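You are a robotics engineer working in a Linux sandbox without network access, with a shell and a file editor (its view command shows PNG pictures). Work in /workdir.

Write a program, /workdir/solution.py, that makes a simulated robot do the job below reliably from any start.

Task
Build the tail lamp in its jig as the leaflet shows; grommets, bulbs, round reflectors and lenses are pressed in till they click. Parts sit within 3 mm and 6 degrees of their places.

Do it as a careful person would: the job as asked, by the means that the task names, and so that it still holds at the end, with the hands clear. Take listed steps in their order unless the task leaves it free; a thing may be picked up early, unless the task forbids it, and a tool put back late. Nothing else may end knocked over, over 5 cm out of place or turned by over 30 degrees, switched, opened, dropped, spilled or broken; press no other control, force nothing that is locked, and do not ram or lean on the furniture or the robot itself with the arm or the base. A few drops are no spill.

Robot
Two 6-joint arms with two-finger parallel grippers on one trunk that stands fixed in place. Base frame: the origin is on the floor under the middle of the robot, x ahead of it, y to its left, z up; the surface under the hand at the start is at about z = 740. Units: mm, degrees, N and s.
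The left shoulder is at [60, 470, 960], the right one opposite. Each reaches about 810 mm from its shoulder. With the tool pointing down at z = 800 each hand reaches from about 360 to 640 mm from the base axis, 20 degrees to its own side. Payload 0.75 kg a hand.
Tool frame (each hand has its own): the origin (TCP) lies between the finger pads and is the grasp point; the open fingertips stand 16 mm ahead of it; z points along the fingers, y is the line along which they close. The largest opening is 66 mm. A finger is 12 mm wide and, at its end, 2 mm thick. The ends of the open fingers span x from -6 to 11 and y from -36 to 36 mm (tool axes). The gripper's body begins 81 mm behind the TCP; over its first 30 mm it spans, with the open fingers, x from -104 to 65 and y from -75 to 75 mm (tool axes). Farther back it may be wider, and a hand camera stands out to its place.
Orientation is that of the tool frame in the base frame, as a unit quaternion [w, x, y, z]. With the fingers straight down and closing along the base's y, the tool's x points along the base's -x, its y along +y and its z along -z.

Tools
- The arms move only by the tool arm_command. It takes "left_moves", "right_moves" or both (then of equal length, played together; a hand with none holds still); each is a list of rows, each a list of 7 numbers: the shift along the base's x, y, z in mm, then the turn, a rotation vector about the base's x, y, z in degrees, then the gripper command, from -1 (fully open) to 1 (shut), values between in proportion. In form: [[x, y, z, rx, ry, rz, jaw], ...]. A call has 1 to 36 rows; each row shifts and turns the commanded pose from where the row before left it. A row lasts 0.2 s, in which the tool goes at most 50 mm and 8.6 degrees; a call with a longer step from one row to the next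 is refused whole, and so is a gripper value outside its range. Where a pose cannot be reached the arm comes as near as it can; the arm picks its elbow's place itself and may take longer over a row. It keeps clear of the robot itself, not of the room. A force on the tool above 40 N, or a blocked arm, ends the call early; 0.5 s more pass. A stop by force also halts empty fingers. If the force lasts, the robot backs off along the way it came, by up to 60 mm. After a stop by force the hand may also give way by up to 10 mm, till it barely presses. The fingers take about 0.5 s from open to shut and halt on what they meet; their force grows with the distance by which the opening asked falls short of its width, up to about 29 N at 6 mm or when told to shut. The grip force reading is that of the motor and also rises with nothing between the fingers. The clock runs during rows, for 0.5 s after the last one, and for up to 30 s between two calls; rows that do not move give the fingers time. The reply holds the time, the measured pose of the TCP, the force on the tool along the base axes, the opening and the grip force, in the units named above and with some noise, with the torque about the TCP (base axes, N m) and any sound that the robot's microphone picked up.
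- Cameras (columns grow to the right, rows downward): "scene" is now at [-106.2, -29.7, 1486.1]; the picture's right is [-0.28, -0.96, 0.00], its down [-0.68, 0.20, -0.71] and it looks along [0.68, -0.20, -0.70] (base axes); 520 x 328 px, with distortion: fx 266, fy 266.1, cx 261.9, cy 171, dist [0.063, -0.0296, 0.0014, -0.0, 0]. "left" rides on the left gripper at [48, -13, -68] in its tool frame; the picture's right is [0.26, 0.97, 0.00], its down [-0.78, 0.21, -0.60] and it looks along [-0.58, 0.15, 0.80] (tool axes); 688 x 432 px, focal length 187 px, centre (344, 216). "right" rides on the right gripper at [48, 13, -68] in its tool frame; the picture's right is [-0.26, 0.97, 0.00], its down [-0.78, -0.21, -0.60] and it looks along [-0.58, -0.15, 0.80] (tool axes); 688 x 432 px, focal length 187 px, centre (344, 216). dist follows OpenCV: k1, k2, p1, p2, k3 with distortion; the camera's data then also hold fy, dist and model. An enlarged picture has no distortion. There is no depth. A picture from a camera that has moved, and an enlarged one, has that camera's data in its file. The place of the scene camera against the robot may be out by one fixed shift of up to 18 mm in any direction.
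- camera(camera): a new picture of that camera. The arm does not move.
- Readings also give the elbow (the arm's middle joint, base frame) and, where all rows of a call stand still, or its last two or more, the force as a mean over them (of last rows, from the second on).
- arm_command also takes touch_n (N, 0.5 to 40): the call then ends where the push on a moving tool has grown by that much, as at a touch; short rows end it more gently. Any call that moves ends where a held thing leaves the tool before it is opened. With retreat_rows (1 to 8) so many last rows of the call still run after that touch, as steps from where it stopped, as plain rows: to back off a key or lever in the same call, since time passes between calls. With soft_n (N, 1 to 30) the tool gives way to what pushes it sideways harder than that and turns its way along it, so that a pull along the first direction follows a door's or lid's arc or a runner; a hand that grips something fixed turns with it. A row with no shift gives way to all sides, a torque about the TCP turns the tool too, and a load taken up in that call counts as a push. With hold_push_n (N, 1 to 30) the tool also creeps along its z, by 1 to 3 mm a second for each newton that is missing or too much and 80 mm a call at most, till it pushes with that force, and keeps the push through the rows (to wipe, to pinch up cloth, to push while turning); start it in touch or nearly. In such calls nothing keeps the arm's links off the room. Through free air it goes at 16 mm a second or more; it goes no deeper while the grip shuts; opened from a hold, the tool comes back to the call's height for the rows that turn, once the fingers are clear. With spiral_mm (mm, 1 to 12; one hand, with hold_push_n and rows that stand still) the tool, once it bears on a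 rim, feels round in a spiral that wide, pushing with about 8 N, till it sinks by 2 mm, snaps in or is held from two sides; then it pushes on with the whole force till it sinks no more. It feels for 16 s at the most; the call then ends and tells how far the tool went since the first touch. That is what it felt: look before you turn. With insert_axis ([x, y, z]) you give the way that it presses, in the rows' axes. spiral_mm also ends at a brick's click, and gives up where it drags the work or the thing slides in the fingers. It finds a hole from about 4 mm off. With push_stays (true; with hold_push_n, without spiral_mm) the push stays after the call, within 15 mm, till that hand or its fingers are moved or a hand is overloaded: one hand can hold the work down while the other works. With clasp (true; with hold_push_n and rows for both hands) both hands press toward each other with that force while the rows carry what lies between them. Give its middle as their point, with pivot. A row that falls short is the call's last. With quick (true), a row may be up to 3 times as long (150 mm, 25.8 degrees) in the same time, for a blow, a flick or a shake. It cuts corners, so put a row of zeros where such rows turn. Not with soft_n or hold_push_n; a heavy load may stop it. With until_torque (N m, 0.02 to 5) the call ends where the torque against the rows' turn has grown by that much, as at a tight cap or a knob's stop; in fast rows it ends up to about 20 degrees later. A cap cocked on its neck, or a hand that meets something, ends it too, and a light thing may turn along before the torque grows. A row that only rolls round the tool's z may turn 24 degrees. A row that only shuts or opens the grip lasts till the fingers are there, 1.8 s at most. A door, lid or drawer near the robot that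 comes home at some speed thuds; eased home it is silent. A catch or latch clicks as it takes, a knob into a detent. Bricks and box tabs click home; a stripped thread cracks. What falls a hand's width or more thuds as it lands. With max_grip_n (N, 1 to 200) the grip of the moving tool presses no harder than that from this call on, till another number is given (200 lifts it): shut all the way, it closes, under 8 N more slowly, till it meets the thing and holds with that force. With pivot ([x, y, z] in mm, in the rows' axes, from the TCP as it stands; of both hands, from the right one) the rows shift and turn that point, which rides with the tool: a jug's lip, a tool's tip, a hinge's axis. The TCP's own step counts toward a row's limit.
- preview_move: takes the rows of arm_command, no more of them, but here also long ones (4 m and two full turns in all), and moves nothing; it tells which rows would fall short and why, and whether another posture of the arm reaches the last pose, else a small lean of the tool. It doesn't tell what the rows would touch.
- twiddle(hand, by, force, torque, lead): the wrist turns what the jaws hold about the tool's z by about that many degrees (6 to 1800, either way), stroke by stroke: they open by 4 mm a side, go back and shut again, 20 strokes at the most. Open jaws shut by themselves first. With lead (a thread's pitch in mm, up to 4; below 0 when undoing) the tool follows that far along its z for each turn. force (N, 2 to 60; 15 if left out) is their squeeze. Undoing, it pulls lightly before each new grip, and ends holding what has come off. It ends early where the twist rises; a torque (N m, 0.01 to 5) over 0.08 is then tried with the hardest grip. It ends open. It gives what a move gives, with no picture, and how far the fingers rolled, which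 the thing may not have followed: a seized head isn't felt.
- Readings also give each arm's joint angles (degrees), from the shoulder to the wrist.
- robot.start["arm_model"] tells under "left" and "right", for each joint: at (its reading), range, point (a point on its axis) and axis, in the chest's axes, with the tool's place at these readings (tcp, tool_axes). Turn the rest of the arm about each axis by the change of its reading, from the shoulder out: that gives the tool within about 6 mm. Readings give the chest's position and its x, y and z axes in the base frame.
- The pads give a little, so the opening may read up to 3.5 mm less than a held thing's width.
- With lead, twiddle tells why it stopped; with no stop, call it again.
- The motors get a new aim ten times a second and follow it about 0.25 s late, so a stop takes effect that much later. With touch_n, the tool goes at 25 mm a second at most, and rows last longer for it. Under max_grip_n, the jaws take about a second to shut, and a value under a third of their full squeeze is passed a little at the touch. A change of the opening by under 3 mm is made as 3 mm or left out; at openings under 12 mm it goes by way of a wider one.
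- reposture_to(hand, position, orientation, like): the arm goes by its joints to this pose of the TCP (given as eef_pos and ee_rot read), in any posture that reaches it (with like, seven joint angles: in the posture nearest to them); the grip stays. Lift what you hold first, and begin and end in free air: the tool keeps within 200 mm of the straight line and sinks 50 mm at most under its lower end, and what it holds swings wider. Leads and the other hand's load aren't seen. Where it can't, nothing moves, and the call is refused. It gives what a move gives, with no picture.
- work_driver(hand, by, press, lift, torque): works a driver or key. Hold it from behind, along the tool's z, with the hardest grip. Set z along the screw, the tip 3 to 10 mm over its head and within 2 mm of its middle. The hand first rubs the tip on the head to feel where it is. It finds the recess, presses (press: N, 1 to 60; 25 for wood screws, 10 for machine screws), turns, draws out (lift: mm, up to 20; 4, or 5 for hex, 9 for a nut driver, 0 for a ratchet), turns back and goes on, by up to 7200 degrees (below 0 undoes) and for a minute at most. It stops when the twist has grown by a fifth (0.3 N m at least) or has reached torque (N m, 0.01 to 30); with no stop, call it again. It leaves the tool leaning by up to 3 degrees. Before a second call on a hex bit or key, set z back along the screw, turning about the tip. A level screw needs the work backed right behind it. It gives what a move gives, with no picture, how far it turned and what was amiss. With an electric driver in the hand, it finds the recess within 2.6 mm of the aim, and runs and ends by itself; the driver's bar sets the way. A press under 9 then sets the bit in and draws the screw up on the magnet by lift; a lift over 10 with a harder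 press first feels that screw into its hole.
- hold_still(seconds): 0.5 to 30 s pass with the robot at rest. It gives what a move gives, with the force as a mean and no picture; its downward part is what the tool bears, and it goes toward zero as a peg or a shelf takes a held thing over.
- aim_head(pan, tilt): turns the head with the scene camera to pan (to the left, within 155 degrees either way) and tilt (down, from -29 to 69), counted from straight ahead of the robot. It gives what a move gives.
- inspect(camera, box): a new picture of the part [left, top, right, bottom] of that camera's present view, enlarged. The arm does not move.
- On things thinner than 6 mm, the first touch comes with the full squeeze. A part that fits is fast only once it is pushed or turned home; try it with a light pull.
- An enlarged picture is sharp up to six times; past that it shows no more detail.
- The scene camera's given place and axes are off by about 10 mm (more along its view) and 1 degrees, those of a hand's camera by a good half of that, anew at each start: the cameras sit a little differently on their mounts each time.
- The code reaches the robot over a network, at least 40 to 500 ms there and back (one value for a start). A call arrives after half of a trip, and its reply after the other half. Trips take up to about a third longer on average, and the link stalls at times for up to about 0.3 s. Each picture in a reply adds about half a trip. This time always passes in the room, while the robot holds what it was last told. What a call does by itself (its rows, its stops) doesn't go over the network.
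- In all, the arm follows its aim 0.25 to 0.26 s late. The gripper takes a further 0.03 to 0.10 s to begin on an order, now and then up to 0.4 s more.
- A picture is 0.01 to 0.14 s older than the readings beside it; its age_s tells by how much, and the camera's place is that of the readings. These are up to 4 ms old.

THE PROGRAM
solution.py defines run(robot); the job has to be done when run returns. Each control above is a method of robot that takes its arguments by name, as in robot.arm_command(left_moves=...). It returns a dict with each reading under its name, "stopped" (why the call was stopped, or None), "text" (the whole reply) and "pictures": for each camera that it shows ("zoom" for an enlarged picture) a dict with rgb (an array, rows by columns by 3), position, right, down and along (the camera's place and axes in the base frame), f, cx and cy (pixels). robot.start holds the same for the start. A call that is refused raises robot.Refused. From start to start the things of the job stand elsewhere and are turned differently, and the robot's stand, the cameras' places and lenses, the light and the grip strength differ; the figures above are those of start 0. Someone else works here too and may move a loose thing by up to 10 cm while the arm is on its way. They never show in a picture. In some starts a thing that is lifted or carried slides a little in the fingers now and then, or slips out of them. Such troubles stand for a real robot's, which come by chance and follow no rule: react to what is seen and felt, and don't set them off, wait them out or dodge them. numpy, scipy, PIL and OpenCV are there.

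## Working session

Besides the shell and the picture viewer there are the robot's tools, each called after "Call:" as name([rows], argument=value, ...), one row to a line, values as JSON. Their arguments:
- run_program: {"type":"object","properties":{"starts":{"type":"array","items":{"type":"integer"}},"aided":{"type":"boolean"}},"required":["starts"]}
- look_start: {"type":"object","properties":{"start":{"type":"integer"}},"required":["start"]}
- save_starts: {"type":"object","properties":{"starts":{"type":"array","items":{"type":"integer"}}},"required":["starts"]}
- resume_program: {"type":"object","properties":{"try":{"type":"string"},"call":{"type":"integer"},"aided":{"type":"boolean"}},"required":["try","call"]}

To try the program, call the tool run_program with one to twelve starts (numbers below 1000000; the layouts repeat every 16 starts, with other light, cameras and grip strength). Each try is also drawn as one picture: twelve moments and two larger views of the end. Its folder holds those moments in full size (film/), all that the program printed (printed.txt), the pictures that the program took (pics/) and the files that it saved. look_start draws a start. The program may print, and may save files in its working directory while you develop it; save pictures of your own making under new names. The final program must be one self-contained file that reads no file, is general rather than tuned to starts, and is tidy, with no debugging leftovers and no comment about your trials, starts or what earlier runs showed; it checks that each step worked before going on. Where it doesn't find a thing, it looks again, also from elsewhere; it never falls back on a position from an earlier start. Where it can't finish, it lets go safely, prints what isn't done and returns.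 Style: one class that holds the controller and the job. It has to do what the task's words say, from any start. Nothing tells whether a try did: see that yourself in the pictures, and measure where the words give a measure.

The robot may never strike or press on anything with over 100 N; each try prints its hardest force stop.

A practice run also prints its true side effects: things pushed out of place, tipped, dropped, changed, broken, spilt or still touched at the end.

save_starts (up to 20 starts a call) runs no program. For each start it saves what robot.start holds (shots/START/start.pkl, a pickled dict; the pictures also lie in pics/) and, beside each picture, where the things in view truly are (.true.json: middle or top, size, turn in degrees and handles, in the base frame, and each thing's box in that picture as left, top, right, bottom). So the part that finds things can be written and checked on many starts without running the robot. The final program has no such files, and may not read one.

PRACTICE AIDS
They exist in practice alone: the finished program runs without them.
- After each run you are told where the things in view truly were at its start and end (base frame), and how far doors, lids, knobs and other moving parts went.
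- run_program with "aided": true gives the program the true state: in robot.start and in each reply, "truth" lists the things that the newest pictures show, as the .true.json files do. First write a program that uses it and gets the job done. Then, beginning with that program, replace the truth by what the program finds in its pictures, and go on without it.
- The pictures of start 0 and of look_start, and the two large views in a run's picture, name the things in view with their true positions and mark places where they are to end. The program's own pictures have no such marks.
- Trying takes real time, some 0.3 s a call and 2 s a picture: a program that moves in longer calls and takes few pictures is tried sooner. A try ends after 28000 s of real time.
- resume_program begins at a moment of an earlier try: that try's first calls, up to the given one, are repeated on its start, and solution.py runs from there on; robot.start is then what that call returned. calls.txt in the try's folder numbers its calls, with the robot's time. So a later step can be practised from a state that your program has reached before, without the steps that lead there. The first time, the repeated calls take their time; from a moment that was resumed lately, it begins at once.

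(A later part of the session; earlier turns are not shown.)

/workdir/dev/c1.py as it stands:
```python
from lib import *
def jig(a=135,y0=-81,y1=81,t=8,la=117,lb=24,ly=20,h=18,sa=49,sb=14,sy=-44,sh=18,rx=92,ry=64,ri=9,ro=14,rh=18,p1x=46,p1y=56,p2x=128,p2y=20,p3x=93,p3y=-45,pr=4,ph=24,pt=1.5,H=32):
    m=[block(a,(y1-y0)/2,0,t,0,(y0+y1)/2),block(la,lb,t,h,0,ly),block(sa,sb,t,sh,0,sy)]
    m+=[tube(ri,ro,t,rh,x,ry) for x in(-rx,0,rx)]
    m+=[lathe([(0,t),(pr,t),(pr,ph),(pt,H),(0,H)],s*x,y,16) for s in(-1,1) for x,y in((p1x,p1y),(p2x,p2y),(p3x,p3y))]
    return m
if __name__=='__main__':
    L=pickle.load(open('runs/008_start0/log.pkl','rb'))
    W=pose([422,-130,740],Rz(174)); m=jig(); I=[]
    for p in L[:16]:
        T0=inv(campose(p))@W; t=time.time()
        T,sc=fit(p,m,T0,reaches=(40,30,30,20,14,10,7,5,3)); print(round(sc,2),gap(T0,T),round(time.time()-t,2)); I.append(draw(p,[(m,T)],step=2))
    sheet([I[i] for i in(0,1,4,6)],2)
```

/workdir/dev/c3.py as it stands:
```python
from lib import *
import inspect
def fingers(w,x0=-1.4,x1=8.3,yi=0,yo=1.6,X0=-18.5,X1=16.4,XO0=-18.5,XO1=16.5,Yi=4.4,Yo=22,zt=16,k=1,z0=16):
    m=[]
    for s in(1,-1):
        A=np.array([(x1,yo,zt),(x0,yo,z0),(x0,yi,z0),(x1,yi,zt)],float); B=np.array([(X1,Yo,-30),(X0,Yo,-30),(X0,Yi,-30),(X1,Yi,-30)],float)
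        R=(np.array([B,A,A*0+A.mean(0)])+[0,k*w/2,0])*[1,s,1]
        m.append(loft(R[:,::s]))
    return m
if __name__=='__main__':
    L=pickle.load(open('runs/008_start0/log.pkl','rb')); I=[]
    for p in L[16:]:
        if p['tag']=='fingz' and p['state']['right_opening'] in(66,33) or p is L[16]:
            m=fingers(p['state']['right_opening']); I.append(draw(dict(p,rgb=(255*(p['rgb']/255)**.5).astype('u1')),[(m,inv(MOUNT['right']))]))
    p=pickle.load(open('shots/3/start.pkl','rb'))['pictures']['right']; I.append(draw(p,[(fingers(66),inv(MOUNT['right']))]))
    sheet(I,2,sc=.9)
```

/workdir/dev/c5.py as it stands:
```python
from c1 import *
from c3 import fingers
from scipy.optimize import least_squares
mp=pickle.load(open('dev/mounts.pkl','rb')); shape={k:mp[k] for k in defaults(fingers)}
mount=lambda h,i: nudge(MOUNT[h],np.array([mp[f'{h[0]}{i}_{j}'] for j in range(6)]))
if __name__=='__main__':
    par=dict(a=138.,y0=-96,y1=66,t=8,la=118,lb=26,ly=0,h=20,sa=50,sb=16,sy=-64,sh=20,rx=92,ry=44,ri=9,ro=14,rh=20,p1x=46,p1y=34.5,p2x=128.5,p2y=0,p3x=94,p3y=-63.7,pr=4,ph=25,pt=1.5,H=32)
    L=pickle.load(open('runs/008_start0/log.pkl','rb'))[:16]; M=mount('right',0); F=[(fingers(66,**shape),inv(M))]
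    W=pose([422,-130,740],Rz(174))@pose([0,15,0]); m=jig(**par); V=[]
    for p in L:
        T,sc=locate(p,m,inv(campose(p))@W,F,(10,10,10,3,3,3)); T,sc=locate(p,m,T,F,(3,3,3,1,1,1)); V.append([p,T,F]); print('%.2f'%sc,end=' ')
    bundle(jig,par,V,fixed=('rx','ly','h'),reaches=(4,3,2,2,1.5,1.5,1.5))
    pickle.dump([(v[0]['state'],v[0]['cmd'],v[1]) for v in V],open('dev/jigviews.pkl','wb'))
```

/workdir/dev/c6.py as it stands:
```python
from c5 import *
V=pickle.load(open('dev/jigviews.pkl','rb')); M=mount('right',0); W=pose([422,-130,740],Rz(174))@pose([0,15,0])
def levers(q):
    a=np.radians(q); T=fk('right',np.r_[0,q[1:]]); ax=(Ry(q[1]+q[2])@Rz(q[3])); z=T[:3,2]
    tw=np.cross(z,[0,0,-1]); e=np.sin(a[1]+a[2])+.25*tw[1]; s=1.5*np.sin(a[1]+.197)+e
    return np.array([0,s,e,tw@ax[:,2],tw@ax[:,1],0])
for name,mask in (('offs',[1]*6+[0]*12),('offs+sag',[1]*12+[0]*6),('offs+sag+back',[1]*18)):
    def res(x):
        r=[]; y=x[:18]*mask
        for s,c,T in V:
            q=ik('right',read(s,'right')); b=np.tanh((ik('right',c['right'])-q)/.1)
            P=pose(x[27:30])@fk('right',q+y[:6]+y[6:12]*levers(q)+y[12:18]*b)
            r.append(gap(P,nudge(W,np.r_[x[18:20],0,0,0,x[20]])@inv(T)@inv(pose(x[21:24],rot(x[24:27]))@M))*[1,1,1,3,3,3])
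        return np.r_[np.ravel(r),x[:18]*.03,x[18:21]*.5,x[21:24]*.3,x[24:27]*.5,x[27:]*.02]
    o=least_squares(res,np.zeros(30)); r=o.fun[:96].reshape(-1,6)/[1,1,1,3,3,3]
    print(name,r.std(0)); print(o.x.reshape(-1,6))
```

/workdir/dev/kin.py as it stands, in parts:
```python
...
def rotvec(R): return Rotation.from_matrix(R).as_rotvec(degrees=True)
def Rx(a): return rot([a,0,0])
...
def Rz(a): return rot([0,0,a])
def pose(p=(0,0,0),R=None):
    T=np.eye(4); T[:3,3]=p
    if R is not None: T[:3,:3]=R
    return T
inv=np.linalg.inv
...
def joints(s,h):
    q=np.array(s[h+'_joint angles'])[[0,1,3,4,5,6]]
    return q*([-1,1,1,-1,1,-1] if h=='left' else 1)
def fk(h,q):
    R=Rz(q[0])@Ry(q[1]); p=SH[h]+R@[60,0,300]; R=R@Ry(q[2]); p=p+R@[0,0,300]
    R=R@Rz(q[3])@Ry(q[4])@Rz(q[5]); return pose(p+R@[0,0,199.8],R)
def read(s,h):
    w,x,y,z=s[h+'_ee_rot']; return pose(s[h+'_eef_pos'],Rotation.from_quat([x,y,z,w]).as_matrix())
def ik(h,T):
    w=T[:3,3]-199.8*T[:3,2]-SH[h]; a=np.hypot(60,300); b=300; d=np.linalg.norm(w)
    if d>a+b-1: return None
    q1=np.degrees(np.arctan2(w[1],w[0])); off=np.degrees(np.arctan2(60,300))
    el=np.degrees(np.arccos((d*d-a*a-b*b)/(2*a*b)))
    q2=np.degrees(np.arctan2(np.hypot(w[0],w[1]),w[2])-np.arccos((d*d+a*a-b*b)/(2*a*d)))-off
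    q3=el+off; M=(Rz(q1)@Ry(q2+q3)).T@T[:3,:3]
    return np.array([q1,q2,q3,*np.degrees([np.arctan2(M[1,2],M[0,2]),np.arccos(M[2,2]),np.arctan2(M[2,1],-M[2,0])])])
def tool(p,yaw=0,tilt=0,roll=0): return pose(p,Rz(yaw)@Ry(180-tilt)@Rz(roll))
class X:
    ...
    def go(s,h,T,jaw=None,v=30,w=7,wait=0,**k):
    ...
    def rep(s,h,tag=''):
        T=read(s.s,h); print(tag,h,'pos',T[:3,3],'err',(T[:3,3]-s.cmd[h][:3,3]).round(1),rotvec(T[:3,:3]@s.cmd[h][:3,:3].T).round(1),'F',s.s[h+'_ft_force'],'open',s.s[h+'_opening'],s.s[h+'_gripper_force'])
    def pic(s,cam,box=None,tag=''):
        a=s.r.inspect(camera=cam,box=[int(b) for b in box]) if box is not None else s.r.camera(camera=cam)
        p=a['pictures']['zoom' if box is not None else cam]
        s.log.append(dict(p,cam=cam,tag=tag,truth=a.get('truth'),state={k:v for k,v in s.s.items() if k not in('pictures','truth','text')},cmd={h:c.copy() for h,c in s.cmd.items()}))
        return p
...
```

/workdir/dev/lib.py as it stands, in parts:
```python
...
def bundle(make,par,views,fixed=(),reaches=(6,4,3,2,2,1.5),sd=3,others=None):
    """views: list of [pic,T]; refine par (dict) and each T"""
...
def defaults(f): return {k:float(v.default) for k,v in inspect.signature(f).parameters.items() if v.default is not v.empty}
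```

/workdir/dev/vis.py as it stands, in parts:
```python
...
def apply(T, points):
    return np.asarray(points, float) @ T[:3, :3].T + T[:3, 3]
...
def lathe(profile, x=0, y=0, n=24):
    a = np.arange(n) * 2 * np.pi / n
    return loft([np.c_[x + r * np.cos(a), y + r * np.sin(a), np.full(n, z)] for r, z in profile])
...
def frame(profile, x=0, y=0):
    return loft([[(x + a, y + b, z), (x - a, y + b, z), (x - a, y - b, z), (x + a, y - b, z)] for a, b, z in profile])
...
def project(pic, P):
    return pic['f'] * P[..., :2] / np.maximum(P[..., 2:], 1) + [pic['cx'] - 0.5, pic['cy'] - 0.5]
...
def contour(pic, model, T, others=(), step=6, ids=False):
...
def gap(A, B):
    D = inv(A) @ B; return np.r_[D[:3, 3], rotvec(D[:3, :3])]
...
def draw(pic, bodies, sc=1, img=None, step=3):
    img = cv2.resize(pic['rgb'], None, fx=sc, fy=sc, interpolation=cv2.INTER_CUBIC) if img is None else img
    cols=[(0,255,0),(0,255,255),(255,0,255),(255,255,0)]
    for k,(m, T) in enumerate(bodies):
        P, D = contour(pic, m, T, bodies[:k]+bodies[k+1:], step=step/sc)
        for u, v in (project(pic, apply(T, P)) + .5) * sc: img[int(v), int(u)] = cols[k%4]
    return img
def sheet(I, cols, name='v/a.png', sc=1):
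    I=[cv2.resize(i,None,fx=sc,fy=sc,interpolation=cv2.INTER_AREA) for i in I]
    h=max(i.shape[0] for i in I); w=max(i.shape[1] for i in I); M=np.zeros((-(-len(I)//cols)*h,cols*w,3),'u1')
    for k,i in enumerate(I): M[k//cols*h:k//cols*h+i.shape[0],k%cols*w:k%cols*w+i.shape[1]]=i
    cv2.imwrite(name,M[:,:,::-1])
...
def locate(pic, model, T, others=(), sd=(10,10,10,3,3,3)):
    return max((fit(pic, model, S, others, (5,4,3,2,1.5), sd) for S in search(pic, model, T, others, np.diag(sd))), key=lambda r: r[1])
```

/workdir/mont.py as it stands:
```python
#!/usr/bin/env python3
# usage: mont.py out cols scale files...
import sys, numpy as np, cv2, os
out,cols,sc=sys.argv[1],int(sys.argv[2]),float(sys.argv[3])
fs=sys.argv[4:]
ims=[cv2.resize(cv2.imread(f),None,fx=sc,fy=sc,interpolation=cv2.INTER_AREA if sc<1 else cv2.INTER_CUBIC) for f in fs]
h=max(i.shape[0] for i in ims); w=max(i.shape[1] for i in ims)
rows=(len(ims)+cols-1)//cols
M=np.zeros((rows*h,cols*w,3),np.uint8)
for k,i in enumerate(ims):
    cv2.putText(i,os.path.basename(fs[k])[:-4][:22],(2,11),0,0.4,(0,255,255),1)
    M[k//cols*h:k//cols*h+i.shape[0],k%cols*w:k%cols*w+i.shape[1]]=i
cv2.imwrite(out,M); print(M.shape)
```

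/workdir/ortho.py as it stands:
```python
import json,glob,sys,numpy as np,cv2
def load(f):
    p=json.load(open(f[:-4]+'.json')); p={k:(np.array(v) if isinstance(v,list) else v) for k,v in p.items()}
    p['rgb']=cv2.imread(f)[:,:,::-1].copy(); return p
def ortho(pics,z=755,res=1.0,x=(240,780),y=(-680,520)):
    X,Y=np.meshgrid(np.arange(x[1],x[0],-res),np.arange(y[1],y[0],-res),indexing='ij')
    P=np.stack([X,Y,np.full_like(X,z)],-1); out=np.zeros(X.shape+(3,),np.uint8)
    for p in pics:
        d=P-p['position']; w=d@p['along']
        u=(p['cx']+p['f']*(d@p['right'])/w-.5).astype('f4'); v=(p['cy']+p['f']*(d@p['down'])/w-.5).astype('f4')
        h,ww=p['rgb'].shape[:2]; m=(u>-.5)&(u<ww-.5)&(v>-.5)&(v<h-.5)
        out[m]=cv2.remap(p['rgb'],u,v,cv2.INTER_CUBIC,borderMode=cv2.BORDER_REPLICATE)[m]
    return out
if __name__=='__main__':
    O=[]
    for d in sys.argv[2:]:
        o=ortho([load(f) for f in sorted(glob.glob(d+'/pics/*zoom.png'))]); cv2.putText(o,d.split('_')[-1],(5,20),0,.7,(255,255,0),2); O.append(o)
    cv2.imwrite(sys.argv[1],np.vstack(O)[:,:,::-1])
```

```bash
cd /workdir; python3 - <<'EOF'
import sys; sys.path.insert(0,'dev')
from lib import *
D=pickle.load(open('runs/010_start0/D.pkl','rb')); h='right'; q0=ik(h,D[0][1]); qp=q0
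for t,c,s in D[3:36]:
    q=joints(s,h); qc=ik(h,c)
    print(t,round((qc-q0)[0],1),(q-q0).round(1),np.array(s[h+'_eef_pos'])-c[:3,3],s[h+'_ft_force'])
print(np.std([gap(read(s,h),fk(h,joints(s,h))) for t,c,s in D],0),np.mean([(read(s,h)-fk(h,joints(s,h)))[:3,3] for t,c,s in D],0))
EOF
```

```text
hold 0.0 [-0.3 -0.2  1.1  0.1 -0.4  0.1] [-2.3 -5.5 -3.9] [-3.3, -2.8, 1.0]
hold 0.0 [-0.3 -0.2  1.1  0.1 -0.4  0.1] [-2.3 -5.4 -3.6] [-1.9, -2.7, -0.2]
hold 0.0 [-0.3 -0.1  1.   0.1 -0.4  0.1] [-2.1 -5.  -3.5] [-1.1, -1.7, 1.6]
hold 0.0 [-0.3 -0.1  0.9  0.1 -0.4  0.1] [-1.9 -4.8 -3.6] [-1.8, -1.8, 0.7]
zero 0.0 [-0.3 -0.1  0.9  0.1 -0.4  0.1] [-1.9 -4.7 -3.7] [-1.5, -0.6, 0.8]
zero 0.0 [-0.3 -0.1  0.9  0.1 -0.4  0.1] [-1.9 -4.6 -3.7] [-0.4, -1.3, 0.8]
zero 0.0 [-0.3 -0.1  0.9  0.1 -0.4  0.1] [-1.8 -4.6 -3.7] [-1.8, -1.0, 0.1]
zero 0.0 [-0.3 -0.1  0.9  0.1 -0.4  0.1] [-1.8 -4.5 -3.7] [-1.9, -1.1, 1.8]
step 0.2 [-0.1  0.1  0.9  0.  -0.2  0.1] [-0.1  -4.46 -1.76] [-1.2, -2.6, 1.2]
step 0.4 [-0.   0.3  0.9  0.1  0.1  0.1] [ 1.31 -4.4  -0.95] [-1.9, -1.3, 0.6]
step 0.6 [0.3 0.4 0.9 0.2 0.2 0.1] [ 2.53 -3.3   0.84] [0.7, -0.6, 0.4]
step 0.8 [0.4 0.6 1.  0.7 0.2 0.4] [ 3.27 -2.18  1.19] [0.7, -0.5, 2.0]
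step 1.0 [0.8 0.9 1.3 0.6 0.3 0.9] [ 1.81 -1.62  0.12] [1.4, 0.0, 1.4]
step 1.2 [0.9 1.  1.6 0.9 0.5 1. ] [ 2.07 -2.64  0.13] [-0.8, -0.1, 2.1]
step 1.4 [1.  1.1 2.  1.3 0.6 1. ] [ 2.34 -3.13  0.1 ] [0.2, -0.6, 1.1]
step 1.6 [1.3 1.4 2.  1.2 0.9 1.3] [ 2.42 -2.59  0.74] [0.3, 0.0, 2.5]
step 1.4 [1.3 1.4 2.1 1.4 1.  1.3] [-1.76 -2.83 -2.7 ] [-0.1, 0.5, 1.0]
step 1.2 [1.3 1.4 2.1 1.4 0.9 1.3] [-4.53 -2.64 -5.47] [-2.6, -1.0, 0.2]
step 1.0 [1.2 1.4 1.8 0.8 0.9 1.3] [-4.99 -3.32 -7.18] [-1.9, -2.1, -1.0]
step 0.8 [1.  1.4 1.8 0.6 0.3 1.1] [-5.03 -3.18 -9.31] [-1.5, 0.1, -0.2]
step 0.6 [0.8 1.4 1.7 0.5 0.2 1.1] [ -6.67  -4.1  -12.06] [-1.3, -0.1, -1.6]
step 0.4 [0.5 1.4 1.3 0.8 0.1 0.1] [ -6.39  -4.1  -12.95] [-1.5, -1.0, -1.5]
step 0.2 [ 0.4  1.3  1.1  0.2 -0.2  0.1] [ -6.5   -3.46 -14.56] [0.7, 1.2, -1.9]
step -0.0 [ 0.2  1.2  1.  -0.1 -0.3  0.1] [ -7.2  -4.3 -15.5] [1.1, 1.6, -2.9]
step -0.2 [-0.1  1.1  0.7 -0.1 -0.7 -0.2] [ -5.38  -3.91 -15.77] [2.4, 1.1, -2.4]
step -0.4 [-0.2  1.   0.6 -0.5 -0.7 -0.3] [ -7.25  -4.19 -17.46] [0.2, 0.4, -2.4]
step -0.6 [-0.6  0.8  0.3 -0.5 -0.9 -0.5] [ -5.71  -4.24 -16.38] [1.4, 1.2, -2.9]
step -0.8 [-0.7  0.7 -0.1 -0.8 -0.9 -0.5] [ -6.15  -3.66 -17.13] [-0.1, 0.1, -3.6]
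step -1.0 [-0.9  0.5 -0.2 -0.7 -1.3 -1.3] [ -5.87  -3.65 -17.4 ] [1.1, 1.7, -2.9]
step -1.2 [-1.   0.2 -0.3 -1.  -1.5 -1.3] [ -6.98  -3.12 -17.6 ] [-0.5, 0.1, -1.9]
step -1.4 [-1.2  0.2 -0.7 -1.2 -1.4 -1.3] [ -6.57  -3.05 -18.13] [0.6, 1.2, -2.7]
step -1.6 [-1.4 -0.1 -0.8 -1.5 -1.7 -1.4] [ -6.34  -3.86 -17.88] [1.8, 1.6, -2.0]
step -1.2 [-1.4 -0.2 -0.8 -1.2 -1.5 -1.4] [ -0.98  -3.92 -11.3 ] [1.6, 1.9, -1.9]
[0.25 0.3  0.28 0.05 0.06 0.07] [-0.26 -0.25  0.24]
```

```bash
cd /workdir
python3 dev/c5.py >/dev/null; python3 dev/c6.py | head -6
cat > dev/e4.py <<'EOF'
def run(robot):
    x=X(robot); h='right'; np.set_printoptions(precision=2,suppress=True,linewidth=170)
    off=np.array([-0.85,-0.12,0.28,1.32,0.3,3.98])
    C=lambda T: fk(h,ik(h,pose([-2,-1.3,2])@T)-off)
    x.go('left',tool([300,450,1020])); D=[]
    def rec(tag): D.append((tag,x.cmd[h].copy(),{k:v for k,v in x.s.items() if k not in('truth','pictures','text')})); x.rep(h,tag)
    def servo(T,**k):
        x.go(h,T,**k)
        for i in range(2): x.go(h,fk(h,ik(h,x.cmd[h])+.8*(ik(h,T)-ik(h,read(x.s,h)))))
    W=pose([422,-130,740],Rz(174))@pose([0,15,0])
    P=W[:3,3]+[0,0,20+16]
    x.go(h,C(tool(P+[0,0,40],40,20)),jaw=1); T=C(tool(P+[0,0,2],40,20)); servo(T); rec('above')
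    for d in ([0,0,-10],[0,0,-20],[0,0,-30],[0,0,-40],[6,0,-40],[-6,0,-40],[0,6,-40],[0,-6,-40],[0,0,-20],[0,0,10]):
        x.go(h,pose(d)@T,v=5,wait=3); rec('press')
    x.go(h,C(tool(P+[0,0,40],-6,0)),jaw=-1); x.pic(h)
    servo(C(tool(P+[0,0,8],-6,0))); T=C(tool(P+[0,0,-8],-6,0)); servo(T,v=5); rec('grasp'); x.pic(h)
    T=x.cmd[h]; x.go(h,T,jaw=1,wait=3); rec('closed')
    for d in ([-10,0,0],[-20,0,0],[-30,0,0],[-15,0,0],[-15,0,15],[-15,0,30],[-15,0,50]):
        x.go(h,pose(d)@T,v=5,wait=3); rec('drag'); print(x.s.get('truth',[0])[:1])
    x.pic(h)
    x.go(h,pose([-15,0,0])@T,v=5,wait=3); x.go(h,pose([-40,0,0])@T@pose(R=Rz(-40)),v=5,w=3,wait=3); rec('turn'); x.go(h,x.cmd[h],jaw=-1,wait=3);  x.go(h,pose([-15,0,100])@T)
    pickle.dump(D,open('D.pkl','wb'))
EOF
cat dev/kin.py dev/e4.py > solution.py
```

```text
offs [0.18 0.22 0.31 0.11 0.1  0.06]
[[-0.85 -0.12  0.28  1.32  0.95  3.97]
 [ 0.    0.    0.    0.    0.    0.  ]
 [-0.    0.    0.   -0.    0.    0.  ]
 [ 0.    0.   -0.   -0.49  0.3   0.73]
 [ 0.41 -0.13  0.01  2.    1.28 -1.98]]
```

Call:
run_program(starts=[0], aided=true)

```text
start 0: the program ran to its end; ended at 63 s after 37 calls; force stops 9, the hardest at 56 N; side effects: none; picture: runs/011_start0/film.png
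truly, at the start (base frame, mm): lamp jig middle [422.0, -130.0, 756.0], turned 174.0 degrees; lamp housing middle [520.0, 169.0, 764.0], turned -89.0 degrees; reflector bowl middle [589.0, -327.0, 762.0], turned 82.0 degrees; reflector bowl middle [555.0, -394.0, 762.0], turned -90.0 degrees; reflector bowl middle [555.0, -466.0, 762.0], turned -90.0 degrees; reflector bowl middle [487.0, -624.0, 753.0], turned -118.0 degrees; steel collar middle [372.0, -364.0, 761.0], turned 92.0 degrees; steel collar middle [344.0, -451.0, 761.0], turned 167.0 degrees; steel collar middle [627.0, -503.0, 749.0], turned 110.0 degrees; amber bulb middle [316.0, -500.0, 770.0], turned -118.0 degrees; white bulb middle [501.0, -425.0, 770.0], turned -114.0 degrees; white bulb middle [345.0, -408.0, 770.0], turned 80.0 degrees; amber bulb middle [447.0, -558.0, 770.0], turned -76.0 degrees; amber lens middle [412.0, 87.0, 767.0], turned -89.0 degrees; red lens middle [410.0, 217.0, 767.0], turned -89.0 degrees; amber lens middle [327.0, 86.0, 767.0], turned -89.0 degrees
truly, at the end (base frame, mm): lamp jig middle [422.0, -130.0, 756.0], turned 174.0 degrees; lamp housing middle [520.0, 169.0, 764.0], turned -89.0 degrees; reflector bowl middle [589.0, -327.0, 762.0], turned 82.0 degrees; reflector bowl middle [555.0, -394.0, 762.0], turned -90.0 degrees; reflector bowl middle [555.0, -466.0, 762.0], turned -90.0 degrees; reflector bowl middle [487.0, -624.0, 753.0], turned -118.0 degrees; steel collar middle [372.0, -364.0, 761.0], turned 92.0 degrees; steel collar middle [344.0, -451.0, 761.0], turned 167.0 degrees; steel collar middle [627.0, -503.0, 749.0], turned 110.0 degrees; amber bulb middle [316.0, -500.0, 770.0], turned -118.0 degrees; white bulb middle [501.0, -425.0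, 770.0], turned -114.0 degrees; white bulb middle [345.0, -408.0, 770.0], turned 80.0 degrees; amber bulb middle [447.0, -558.0, 770.0], turned -76.0 degrees; amber lens middle [412.0, 87.0, 767.0], turned -89.0 degrees; red lens middle [410.0, 217.0, 767.0], turned -89.0 degrees; amber lens middle [327.0, 86.0, 767.0], turned -89.0 degrees
he commanded pose is now the measured one
press right pos [ 414.8 -143.7  782.5] err [0. 0. 0.] [0. 0. 0.] F [-1.4, 0.0, 1.8] open 0.0 0.1
press right pos [ 414.6 -144.8  783.1] err [-2.1 -4.4 -7.7] [-0.7  0.4 -0.1] F [0.3, -0.7, -2.8] open 0.0 0.0
grasp right pos [ 418.5 -143.7  778.1] err [ 0.8 -4.1 19.8] [-2.  -0.4 -1.1] F [-10.9, -11.2, 34.1] open 66.0 0.5
STOP stopped in row 1 (right hand): the force on the tool passed its limit at 44 N (the readings are from after the stop); the commanded pose is now the measured one
closed right pos [ 418.3 -135.7  779.8] err [0. 0. 0.] [0. 0. 0.] F [1.4, 0.7, -0.6] open 63.0 0.0
drag right pos [ 419.9 -141.6  779.1] err [12.2 -2.  20.8] [ 0.9 -1.5 -0.8] F [0.0, -2.4, 20.6] open 0.0 22.6
[{'name': 'lamp jig', 'centre': [422.0, -130.0, 756.0], 'size': [276.0, 162.0, 32.0], 'yaw': 174.0, 'tilt': 0, 'foot_top_z': [740.0, 772.0]}]
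drag right pos [ 419.4 -141.7  779.5] err [21.7 -2.1 21.2] [ 1.9 -2.5 -0.8] F [6.8, 1.5, 13.8] open 0.0 22.6
[{'name': 'lamp jig', 'centre': [422.0, -130.0, 756.0], 'size': [276.0, 162.0, 32.0], 'yaw': 174.0, 'tilt': 0, 'foot_top_z': [740.0, 772.0]}]
drag right pos [ 417.6 -142.4  779.8] err [29.9 -2.8 21.5] [ 2.6 -3.4 -1.7] F [14.1, 5.4, 11.6] open 0.0 23.1
[{'name': 'lamp jig', 'centre': [422.0, -130.0, 756.0], 'size': [276.0, 162.0, 32.0], 'yaw': 174.0, 'tilt': 0, 'foot_top_z': [740.0, 772.0]}]
drag right pos [ 418.1 -142.3  779.4] err [15.4 -2.7 21.1] [ 1.5 -2.3 -1.1] F [0.1, -4.2, 17.2] open 0.0 22.2
[{'name': 'lamp jig', 'centre': [422.0, -130.0, 756.0], 'size': [276.0, 162.0, 32.0], 'yaw': 174.0, 'tilt': 0, 'foot_top_z': [740.0, 772.0]}]
drag right pos [ 413.9 -144.   779.1] err [11.2 -4.4  5.8] [ 0.7 -1.2 -1.1] F [4.6, 1.6, 3.5] open 0.0 22.6
[{'name': 'lamp jig', 'centre': [422.0, -130.0, 756.0], 'size': [276.0, 162.0, 32.0], 'yaw': 174.0, 'tilt': 0, 'foot_top_z': [740.0, 772.0]}]
drag right pos [ 403.7 -146.3  780. ] err [ 1.  -6.7 -8.3] [-0.9  0.6 -0.5] F [3.6, 3.4, -2.6] open 0.0 22.5
[{'name': 'lamp jig', 'centre': [422.0, -130.0, 756.0], 'size': [276.0, 162.0, 32.0], 'yaw': 174.0, 'tilt': 0, 'foot_top_z': [740.0, 772.0]}]
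drag right pos [ 401.4 -148.5  797.5] err [ -1.3  -8.9 -10.8] [-1.2  1.  -0.5] F [0.9, 0.8, -2.5] open 0.0 22.6
[{'name': 'lamp jig', 'centre': [422.0, -130.0, 756.0], 'size': [276.0, 162.0, 32.0], 'yaw': 174.0, 'tilt': 0, 'foot_top_z': [740.0, 772.0]}]
turn right pos [ 403.3 -137.6  780. ] err [25.6  2.  21.7] [ 3.3 -2.9 -1.7] F [12.7, 6.5, 10.5] open 0.0 22.9
```

```bash
cd /workdir; head -22 runs/011_start0/printed.txt | cut -c1-140; ls runs/011_start0/pics/*right.png; ./mont.py v/a.png 2 0.8 $(ls runs/011_start0/pics/*right.png | sed -n 2,3p)
```

```text
above right pos [ 414.8 -144.8  782. ] err [ -5.7 -11.6   3.5] [-0.9  0.7 -0.3] F [-17.7, -17.1, 23.8] open 0.0 23.0
press right pos [ 414.8 -144.7  781.8] err [-1.9 -4.3 11. ] [-0.3  0.5 -0.2] F [-15.3, -13.9, 31.5] open 0.0 23.0
STOP stopped in row 2 (right hand): the force on the tool passed its limit at 50 N (the readings are from after the stop); the commanded pos
press right pos [ 414.8 -144.3  782.2] err [0. 0. 0.] [0. 0. 0.] F [-7.0, -6.5, 12.9] open 1.0 3.2
STOP stopped in row 6 (right hand): the force on the tool passed its limit at 48 N (the readings are from after the stop); the commanded pos
press right pos [ 414.6 -143.8  782.4] err [0. 0. 0.] [0. 0. 0.] F [-1.0, -1.4, 2.7] open 0.0 0.2
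STOP stopped in row 6 (right hand): the force on the tool passed its limit at 48 N (the readings are from after the stop); the commanded pos
press right pos [ 414.8 -143.8  782.5] err [0. 0. 0.] [0. 0. 0.] F [-1.4, -1.9, 2.8] open 0.0 0.0
STOP stopped in row 6 (right hand): the force on the tool passed its limit at 48 N (the readings are from after the stop); the commanded pos
press right pos [ 414.8 -143.6  782.5] err [0. 0. 0.] [0. 0. 0.] F [-1.5, -0.7, 1.3] open 0.0 0.2
STOP stopped in row 6 (right hand): the force on the tool passed its limit at 53 N (the readings are from after the stop); the commanded pos
press right pos [ 414.5 -143.7  782.5] err [0. 0. 0.] [0. 0. 0.] F [-1.6, -1.5, 0.9] open 0.0 0.0
STOP stopped in row 5 (right hand): the force on the tool passed its limit at 43 N (the readings are from after the stop); the commanded pos
press right pos [ 414.7 -143.8  782.5] err [0. 0. 0.] [0. 0. 0.] F [-1.8, -0.6, 2.6] open 0.0 0.0
STOP stopped in row 6 (right hand): the force on the tool passed its limit at 56 N (the readings are from after the stop); the commanded pos
press right pos [ 414.7 -143.7  782.5] err [0. 0. 0.] [0. 0. 0.] F [-0.4, -0.5, 1.4] open 0.0 0.1
STOP stopped in row 6 (right hand): the force on the tool passed its limit at 47 N (the readings are from after the stop); the commanded pos
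press right pos [ 414.8 -143.7  782.5] err [0. 0. 0.] [0. 0. 0.] F [-1.4, 0.0, 1.8] open 0.0 0.1
press right pos [ 414.6 -144.8  783.1] err [-2.1 -4.4 -7.7] [-0.7  0.4 -0.1] F [0.3, -0.7, -2.8] open 0.0 0.0
grasp right pos [ 418.5 -143.7  778.1] err [ 0.8 -4.1 19.8] [-2.  -0.4 -1.1] F [-10.9, -11.2, 34.1] open 66.0 0.5
STOP stopped in row 1 (right hand): the force on the tool passed its limit at 44 N (the readings are from after the stop); the commanded pos
closed right pos [ 418.3 -135.7  779.8] err [0. 0. 0.] [0. 0. 0.] F [1.4, 0.7, -0.6] open 63.0 0.0
runs/011_start0/pics/000_right.png
runs/011_start0/pics/022_right.png
runs/011_start0/pics/030_right.png
runs/011_start0/pics/041_right.png
(346, 1100, 3)
```

View /workdir/v/a.png

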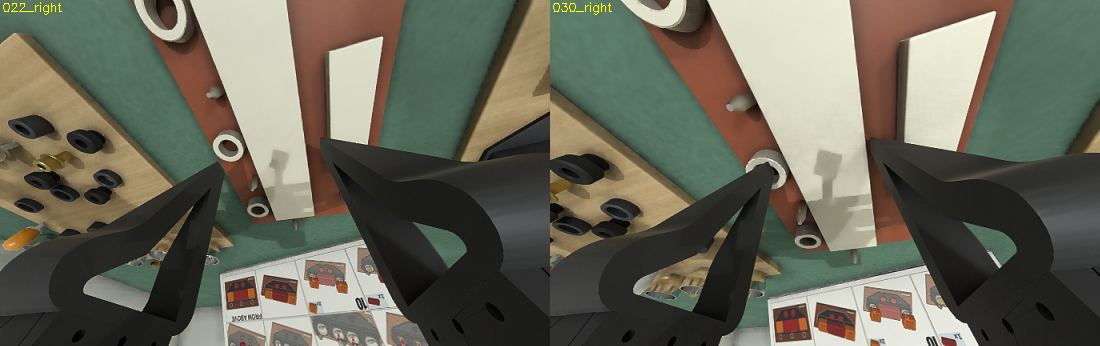

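```bash
cd /workdir; cat >> dev/lib.py <<'EOF'
def jac(h,q):
    T=fk(h,q); J=[]
    for i in range(6):
        U=fk(h,q+np.eye(6)[i]*.01); J.append(np.r_[(U-T)[:3,3]/1000/np.radians(.01),rotvec(U[:3,:3]@T[:3,:3].T)/.01])
    return np.array(J).T
def plot(series,size=(420,300),title=''):
    w,hh=size; im=np.full((hh,w,3),255,'u1'); A=np.vstack(series); lo,hi=A.min(0),A.max(0); cols=[(255,0,0),(0,0,255),(0,160,0),(0,0,0),(200,0,200)]
    f=lambda p:(int(20+(p[0]-lo[0])/(hi[0]-lo[0])*(w-40)),int(hh-20-(p[1]-lo[1])/(hi[1]-lo[1])*(hh-40)))
    cv2.line(im,f((lo[0],0)),f((hi[0],0)),(200,200,200)); cv2.line(im,f((0,lo[1])),f((0,hi[1])),(200,200,200))
    for s,c in zip(series,cols):
        for p in s: cv2.circle(im,f(p),2,c,-1)
    cv2.putText(im,'%s x %.2f..%.2f y %.2f..%.2f'%(title,lo[0],hi[0],lo[1],hi[1]),(3,12),0,.42,(0,0,0)); return im
EOF
python3 - <<'EOF'
import sys; sys.path.insert(0,'dev')
from lib import *
h='right'; S=[]
for r in ('010','011'):
    D=pickle.load(open(f'runs/{r}_start0/D.pkl','rb')); E=[];TQ=[]
    for t,c,s in D:
        q=ik(h,read(s,h)); e=ik(h,c)-q
        if abs(e).max()<1e-6: continue
        E.append(e); TQ.append(-jac(h,q).T@np.r_[s[h+'_ft_force'],s[h+'_moment']])
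    S.append((np.array(E),np.array(TQ)))
sheet([plot([np.c_[E[:,j],T[:,j]] for E,T in S],title='J%d'%j) for j in range(6)],3)
EOF
```

```text
(no output)
```

View /workdir/v/a.png

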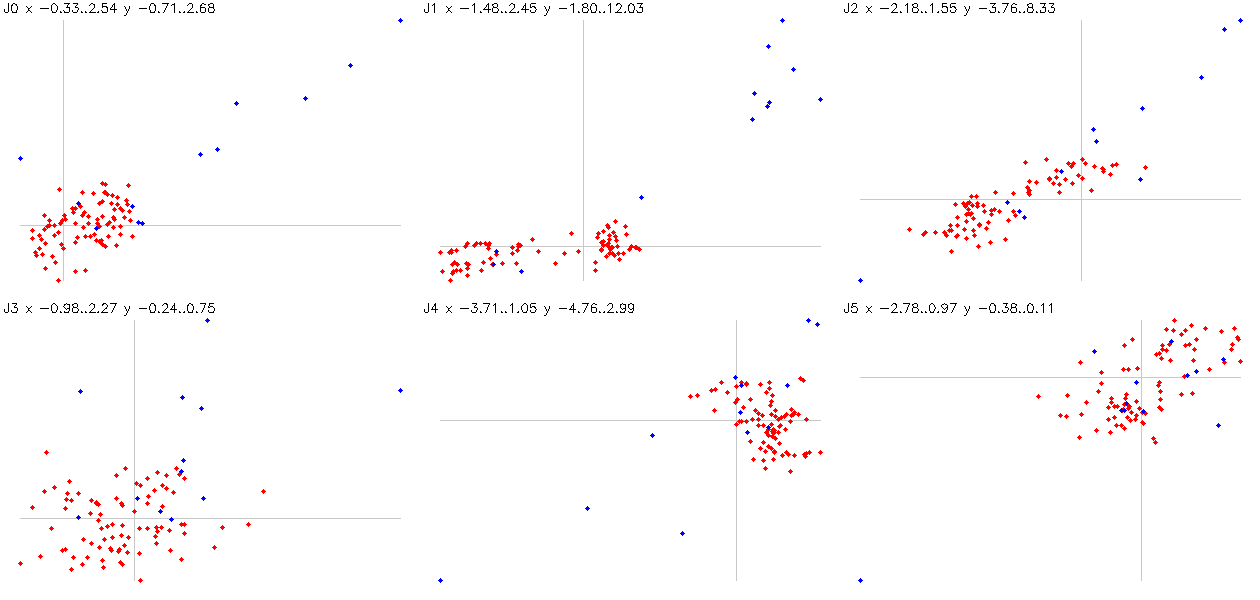

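```bash
cd /workdir
cat > dev/c7.py <<'EOF'
from c5 import *
def collar(rs=4,c=.8,zf=14.5,rf=9,zg=16,rh=6.5,H=24,rb=3): return [lathe([(rb,0),(rs-c,0),(rs,c),(rs,zf),(rf,zf),(rf,zg),(rh,zg),(rh,H),(rb,H),(rb,0)],n=32)]
def grommet(r0=6.5,z0=2,rn=8,zf=9,rh=11,zc=15,rt=9.5,H=16.5,rb=4.2): return [lathe([(rb,0),(r0,0),(rn,z0),(rn,zf),(rh,zf),(rh,zc),(rt,H),(rb,H),(rb,0)],n=32)]
def bowl(ri=10.5,rn=12.5,zn=7,r1=17.5,r2=20,r3=20.8,R=21,Ri=19.5,H=26,zi=8): return [lathe([(ri,0),(rn,0),(rn,zn),(r1,11),(r2,16),(r3,20),(R,H),(Ri,H),(r3-1.5,20),(r2-1.5,16.5),(r1-1.3,12),(ri,zi),(ri,0)],n=32)]
def bulb(a=8,b=2.5,zw=13,rb=9.5,zb=15,R=10,zd=32,H=42,c=.8): return [frame([(0,0,0),(a-c,b-c,0),(a,b,c),(a,b,zw)]),lathe([(0,zw),(rb,zw),(R,zb)]+[(R*np.cos(t),zd+(H-zd)*np.sin(t)) for t in np.linspace(0,np.pi/2,7)],n=32)]
def refl(rp=2.5,r0=1.5,c=1.5,zp=8,R=20,H=18): return [lathe([(0,0),(r0,0),(rp,c),(rp,zp),(R,zp),(R,H),(0,H)],n=48)]
if __name__=='__main__':
  Ls={i:pickle.load(open(f'runs/009_start{i}/log.pkl','rb')) for i in (0,3,10)}
  I=[]
  for make,fixed,items in ((collar,['H'],[(0,'collar',0,12),(0,'collarL',107,12)]),(grommet,['rh'],[(0,'grommet',0,8)]),(bowl,['R'],[(0,'bowl',0,13),(10,'bowlL',66,13)]),(bulb,['H'],[(0,'bulb',0,21),(3,'bulbL',90,21)]),(refl,['H'],[(3,'reflU',180,9)])):
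    par=defaults(make); m=make(); V=[]
    for st,tag,tilt,hc in items:
        for p in Ls[st]:
            if p['tag']!=tag: continue
            h=p['cam']; M=mount(h,st); F=[(fingers(66,**shape),inv(M))]; R=read(p['state'],h)
            if st==0: R=pose([2,1.3,-2])@fk(h,ik(h,R)+[-0.85,-0.12,0.28,1.32,0.95,3.97])
            C=R@M; s=3 if st==0 and tag!='grommet' else 9; res=[]
            yaws={'bulb':[80],'collar':[0],'grommet':[0],'bowl':[0],'reflU':[0]}.get(tag,range(0,360,20))
            for y in yaws:
                W=pose(p['P'],Rz(y)@Rx(tilt))@pose([0,0,-hc]); T0=inv(C)@W
                if len(contour(p,m,T0,F)[0])<.6*len(contour(p,m,T0)[0])+5: continue
                T,sc=locate(p,m,T0,F,(s,s,s,*([6]*3 if tilt else [.5]*3))); res.append((sc,y,T))
            if not res: continue
            sc,y,T=max(res,key=lambda r:r[0]); print(tag,'%.2f'%sc,y,end='; ')
            if sc>.35: V.append([p,T,F,C,tag])
    print(); bundle(make,par,V,fixed=fixed,sd=1); m=make(**par)
    for v in V: W=v[3]@v[1]; print('  ',v[4],W[:3,3].round(1),W[:3,2],end='')
    print()
    for v in (V[0],V[len(V)//2],V[-1]):
        u=project(v[0],apply(v[1],[0,0,12])).astype(int); im=draw(dict(v[0],rgb=(255*(v[0]['rgb']/255)**.7).astype('u1')),[(m,v[1])],step=2.5); im=cv2.copyMakeBorder(im,150,150,150,150,0); I.append(im[u[1]:u[1]+300,u[0]:u[0]+300])
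  sheet(I,5)
EOF
time python3 dev/c7.py
```

```text
collar 0.73 0; collar 0.72 0; collar 0.78 0; collarL 0.64 60; collarL 0.71 60; 
rs=4.30(0.02) c=1.05(0.04) zf=14.25(0.03) rf=8.98(0.04) zg=16.08(0.03) rh=6.63(0.03) rb=3.09(0.03) | inl 0.81 med 0.20
   collar [ 369.6 -362.4  744.1] [ 0. -0.  1.]   collar [ 371.2 -364.   744.6] [-0. -0.  1.]   collar [ 368.8 -363.2  744.4] [0.01 0.   1.  ]   collarL [ 614.1 -497.9  748.3] [ 0.85 -0.43 -0.29]   collarL [ 613.7 -500.7  748.6] [ 0.86 -0.43 -0.28]
grommet 0.53 0; grommet 0.49 0; grommet 0.56 0; 
r0=5.95(0.50) z0=1.44(0.42) rn=7.49(0.06) zf=8.68(0.42) zc=15.28(0.42) rt=9.80(0.02) H=16.53(0.42) rb=5.24(0.03) | inl 0.86 med 0.07
   grommet [ 365.4 -314.   745.8] [0.01 0.   1.  ]   grommet [ 365.7 -311.8  746.8] [-0.   -0.01  1.  ]   grommet [ 366.4 -313.8  746.6] [0. 0. 1.]
bowl 0.67 0; bowl 0.61 0; bowl 0.63 0; bowlL 0.53 0; bowlL 0.70 340; bowlL 0.66 0; bowlL 0.50 20; bowlL 0.54 0; bowlL 0.62 0; bowlL 0.70 0; bowlL 0.60 0; 
ri=11.39(0.02) rn=13.97(0.03) zn=7.01(0.13) r1=18.84(0.04) r2=20.89(0.03) r3=20.97(0.04) Ri=19.41(0.01) H=26.03(0.04) zi=5.41(0.06) | inl 0.76 med 0.19
   bowl [ 551.4 -396.6  746.4] [0.01 0.   1.  ]   bowl [ 552.9 -394.3  747.4] [-0. -0.  1.]   bowl [ 553.  -396.9  747. ] [0.01 0.01 1.  ]   bowlL [ 547.5 -473.7  753. ] [ 0.06 -0.9   0.43]   bowlL [ 547.7 -469.9  751.1] [ 0.08 -0.91  0.41]   bowlL [ 545.3 -472.4  750.7] [ 0.07 -0.91  0.42]   bowlL [ 550.7 -473.6  753.7] [ 0.05 -0.9   0.44]   bowlL [ 548.  -474.6  753.4] [ 0.06 -0.9   0.43]   bowlL [ 548.1 -474.5  752.2] [ 0.06 -0.9   0.42]   bowlL [ 546.1 -473.8  750.9] [ 0.06 -0.9   0.42]   bowlL [ 549.5 -474.4  753.3] [ 0.06 -0.9   0.42]
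bulb 0.51 80; bulb 0.68 80; bulb 0.69 80; bulbL 0.58 120; bulbL 0.59 320; bulbL 0.60 320; bulbL 0.58 320; bulbL 0.56 140; bulbL 0.63 320; 
a=7.91(0.05) b=2.02(0.03) zw=13.08(0.07) rb=9.09(0.07) zb=15.94(0.19) R=9.96(0.05) zd=32.71(0.30) c=0.01(0.03) | inl 0.68 med 0.22
   bulb [ 341.8 -406.4  745.9] [ 0.   -0.04  1.  ]   bulb [ 342.5 -406.4  748.1] [-0.01  0.    1.  ]   bulb [ 342.6 -410.1  748.4] [ 0. -0.  1.]   bulbL [ 337.4 -168.   751.6] [0.7  0.71 0.05]   bulbL [ 372.1 -132.3  756.5] [-0.7  -0.71  0.04]   bulbL [ 371.1 -131.5  756.5] [-0.7  -0.71  0.04]   bulbL [ 370.2 -132.6  757.7] [-0.7  -0.71  0.01]   bulbL [ 335.4 -168.2  756.4] [0.7  0.72 0.05]   bulbL [ 371.6 -131.1  756. ] [-0.7  -0.71  0.05]
reflU 0.75 0; reflU 0.69 0; reflU 0.69 0; reflU 0.64 0; reflU 0.67 0; reflU 0.67 0; 
rp=3.08(0.03) r0=1.84(0.05) c=2.70(0.18) zp=8.50(0.03) R=20.32(0.07) | inl 0.94 med 0.08
   reflU [337.1 470.4 747.5] [-0.04 -0.01 -1.  ]   reflU [343.  465.6 744.7] [-0.04 -0.02 -1.  ]   reflU [343.5 465.6 744.8] [-0.03 -0.02 -1.  ]   reflU [344.6 463.6 745.2] [-0.03 -0.02 -1.  ]   reflU [344.3 463.7 745.3] [-0.03 -0.02 -1.  ]   reflU [344.2 464.1 745.4] [-0.03 -0.02 -1.  ]
real	0m37.607s
user	1m12.006s
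sys	0m1.151s
```

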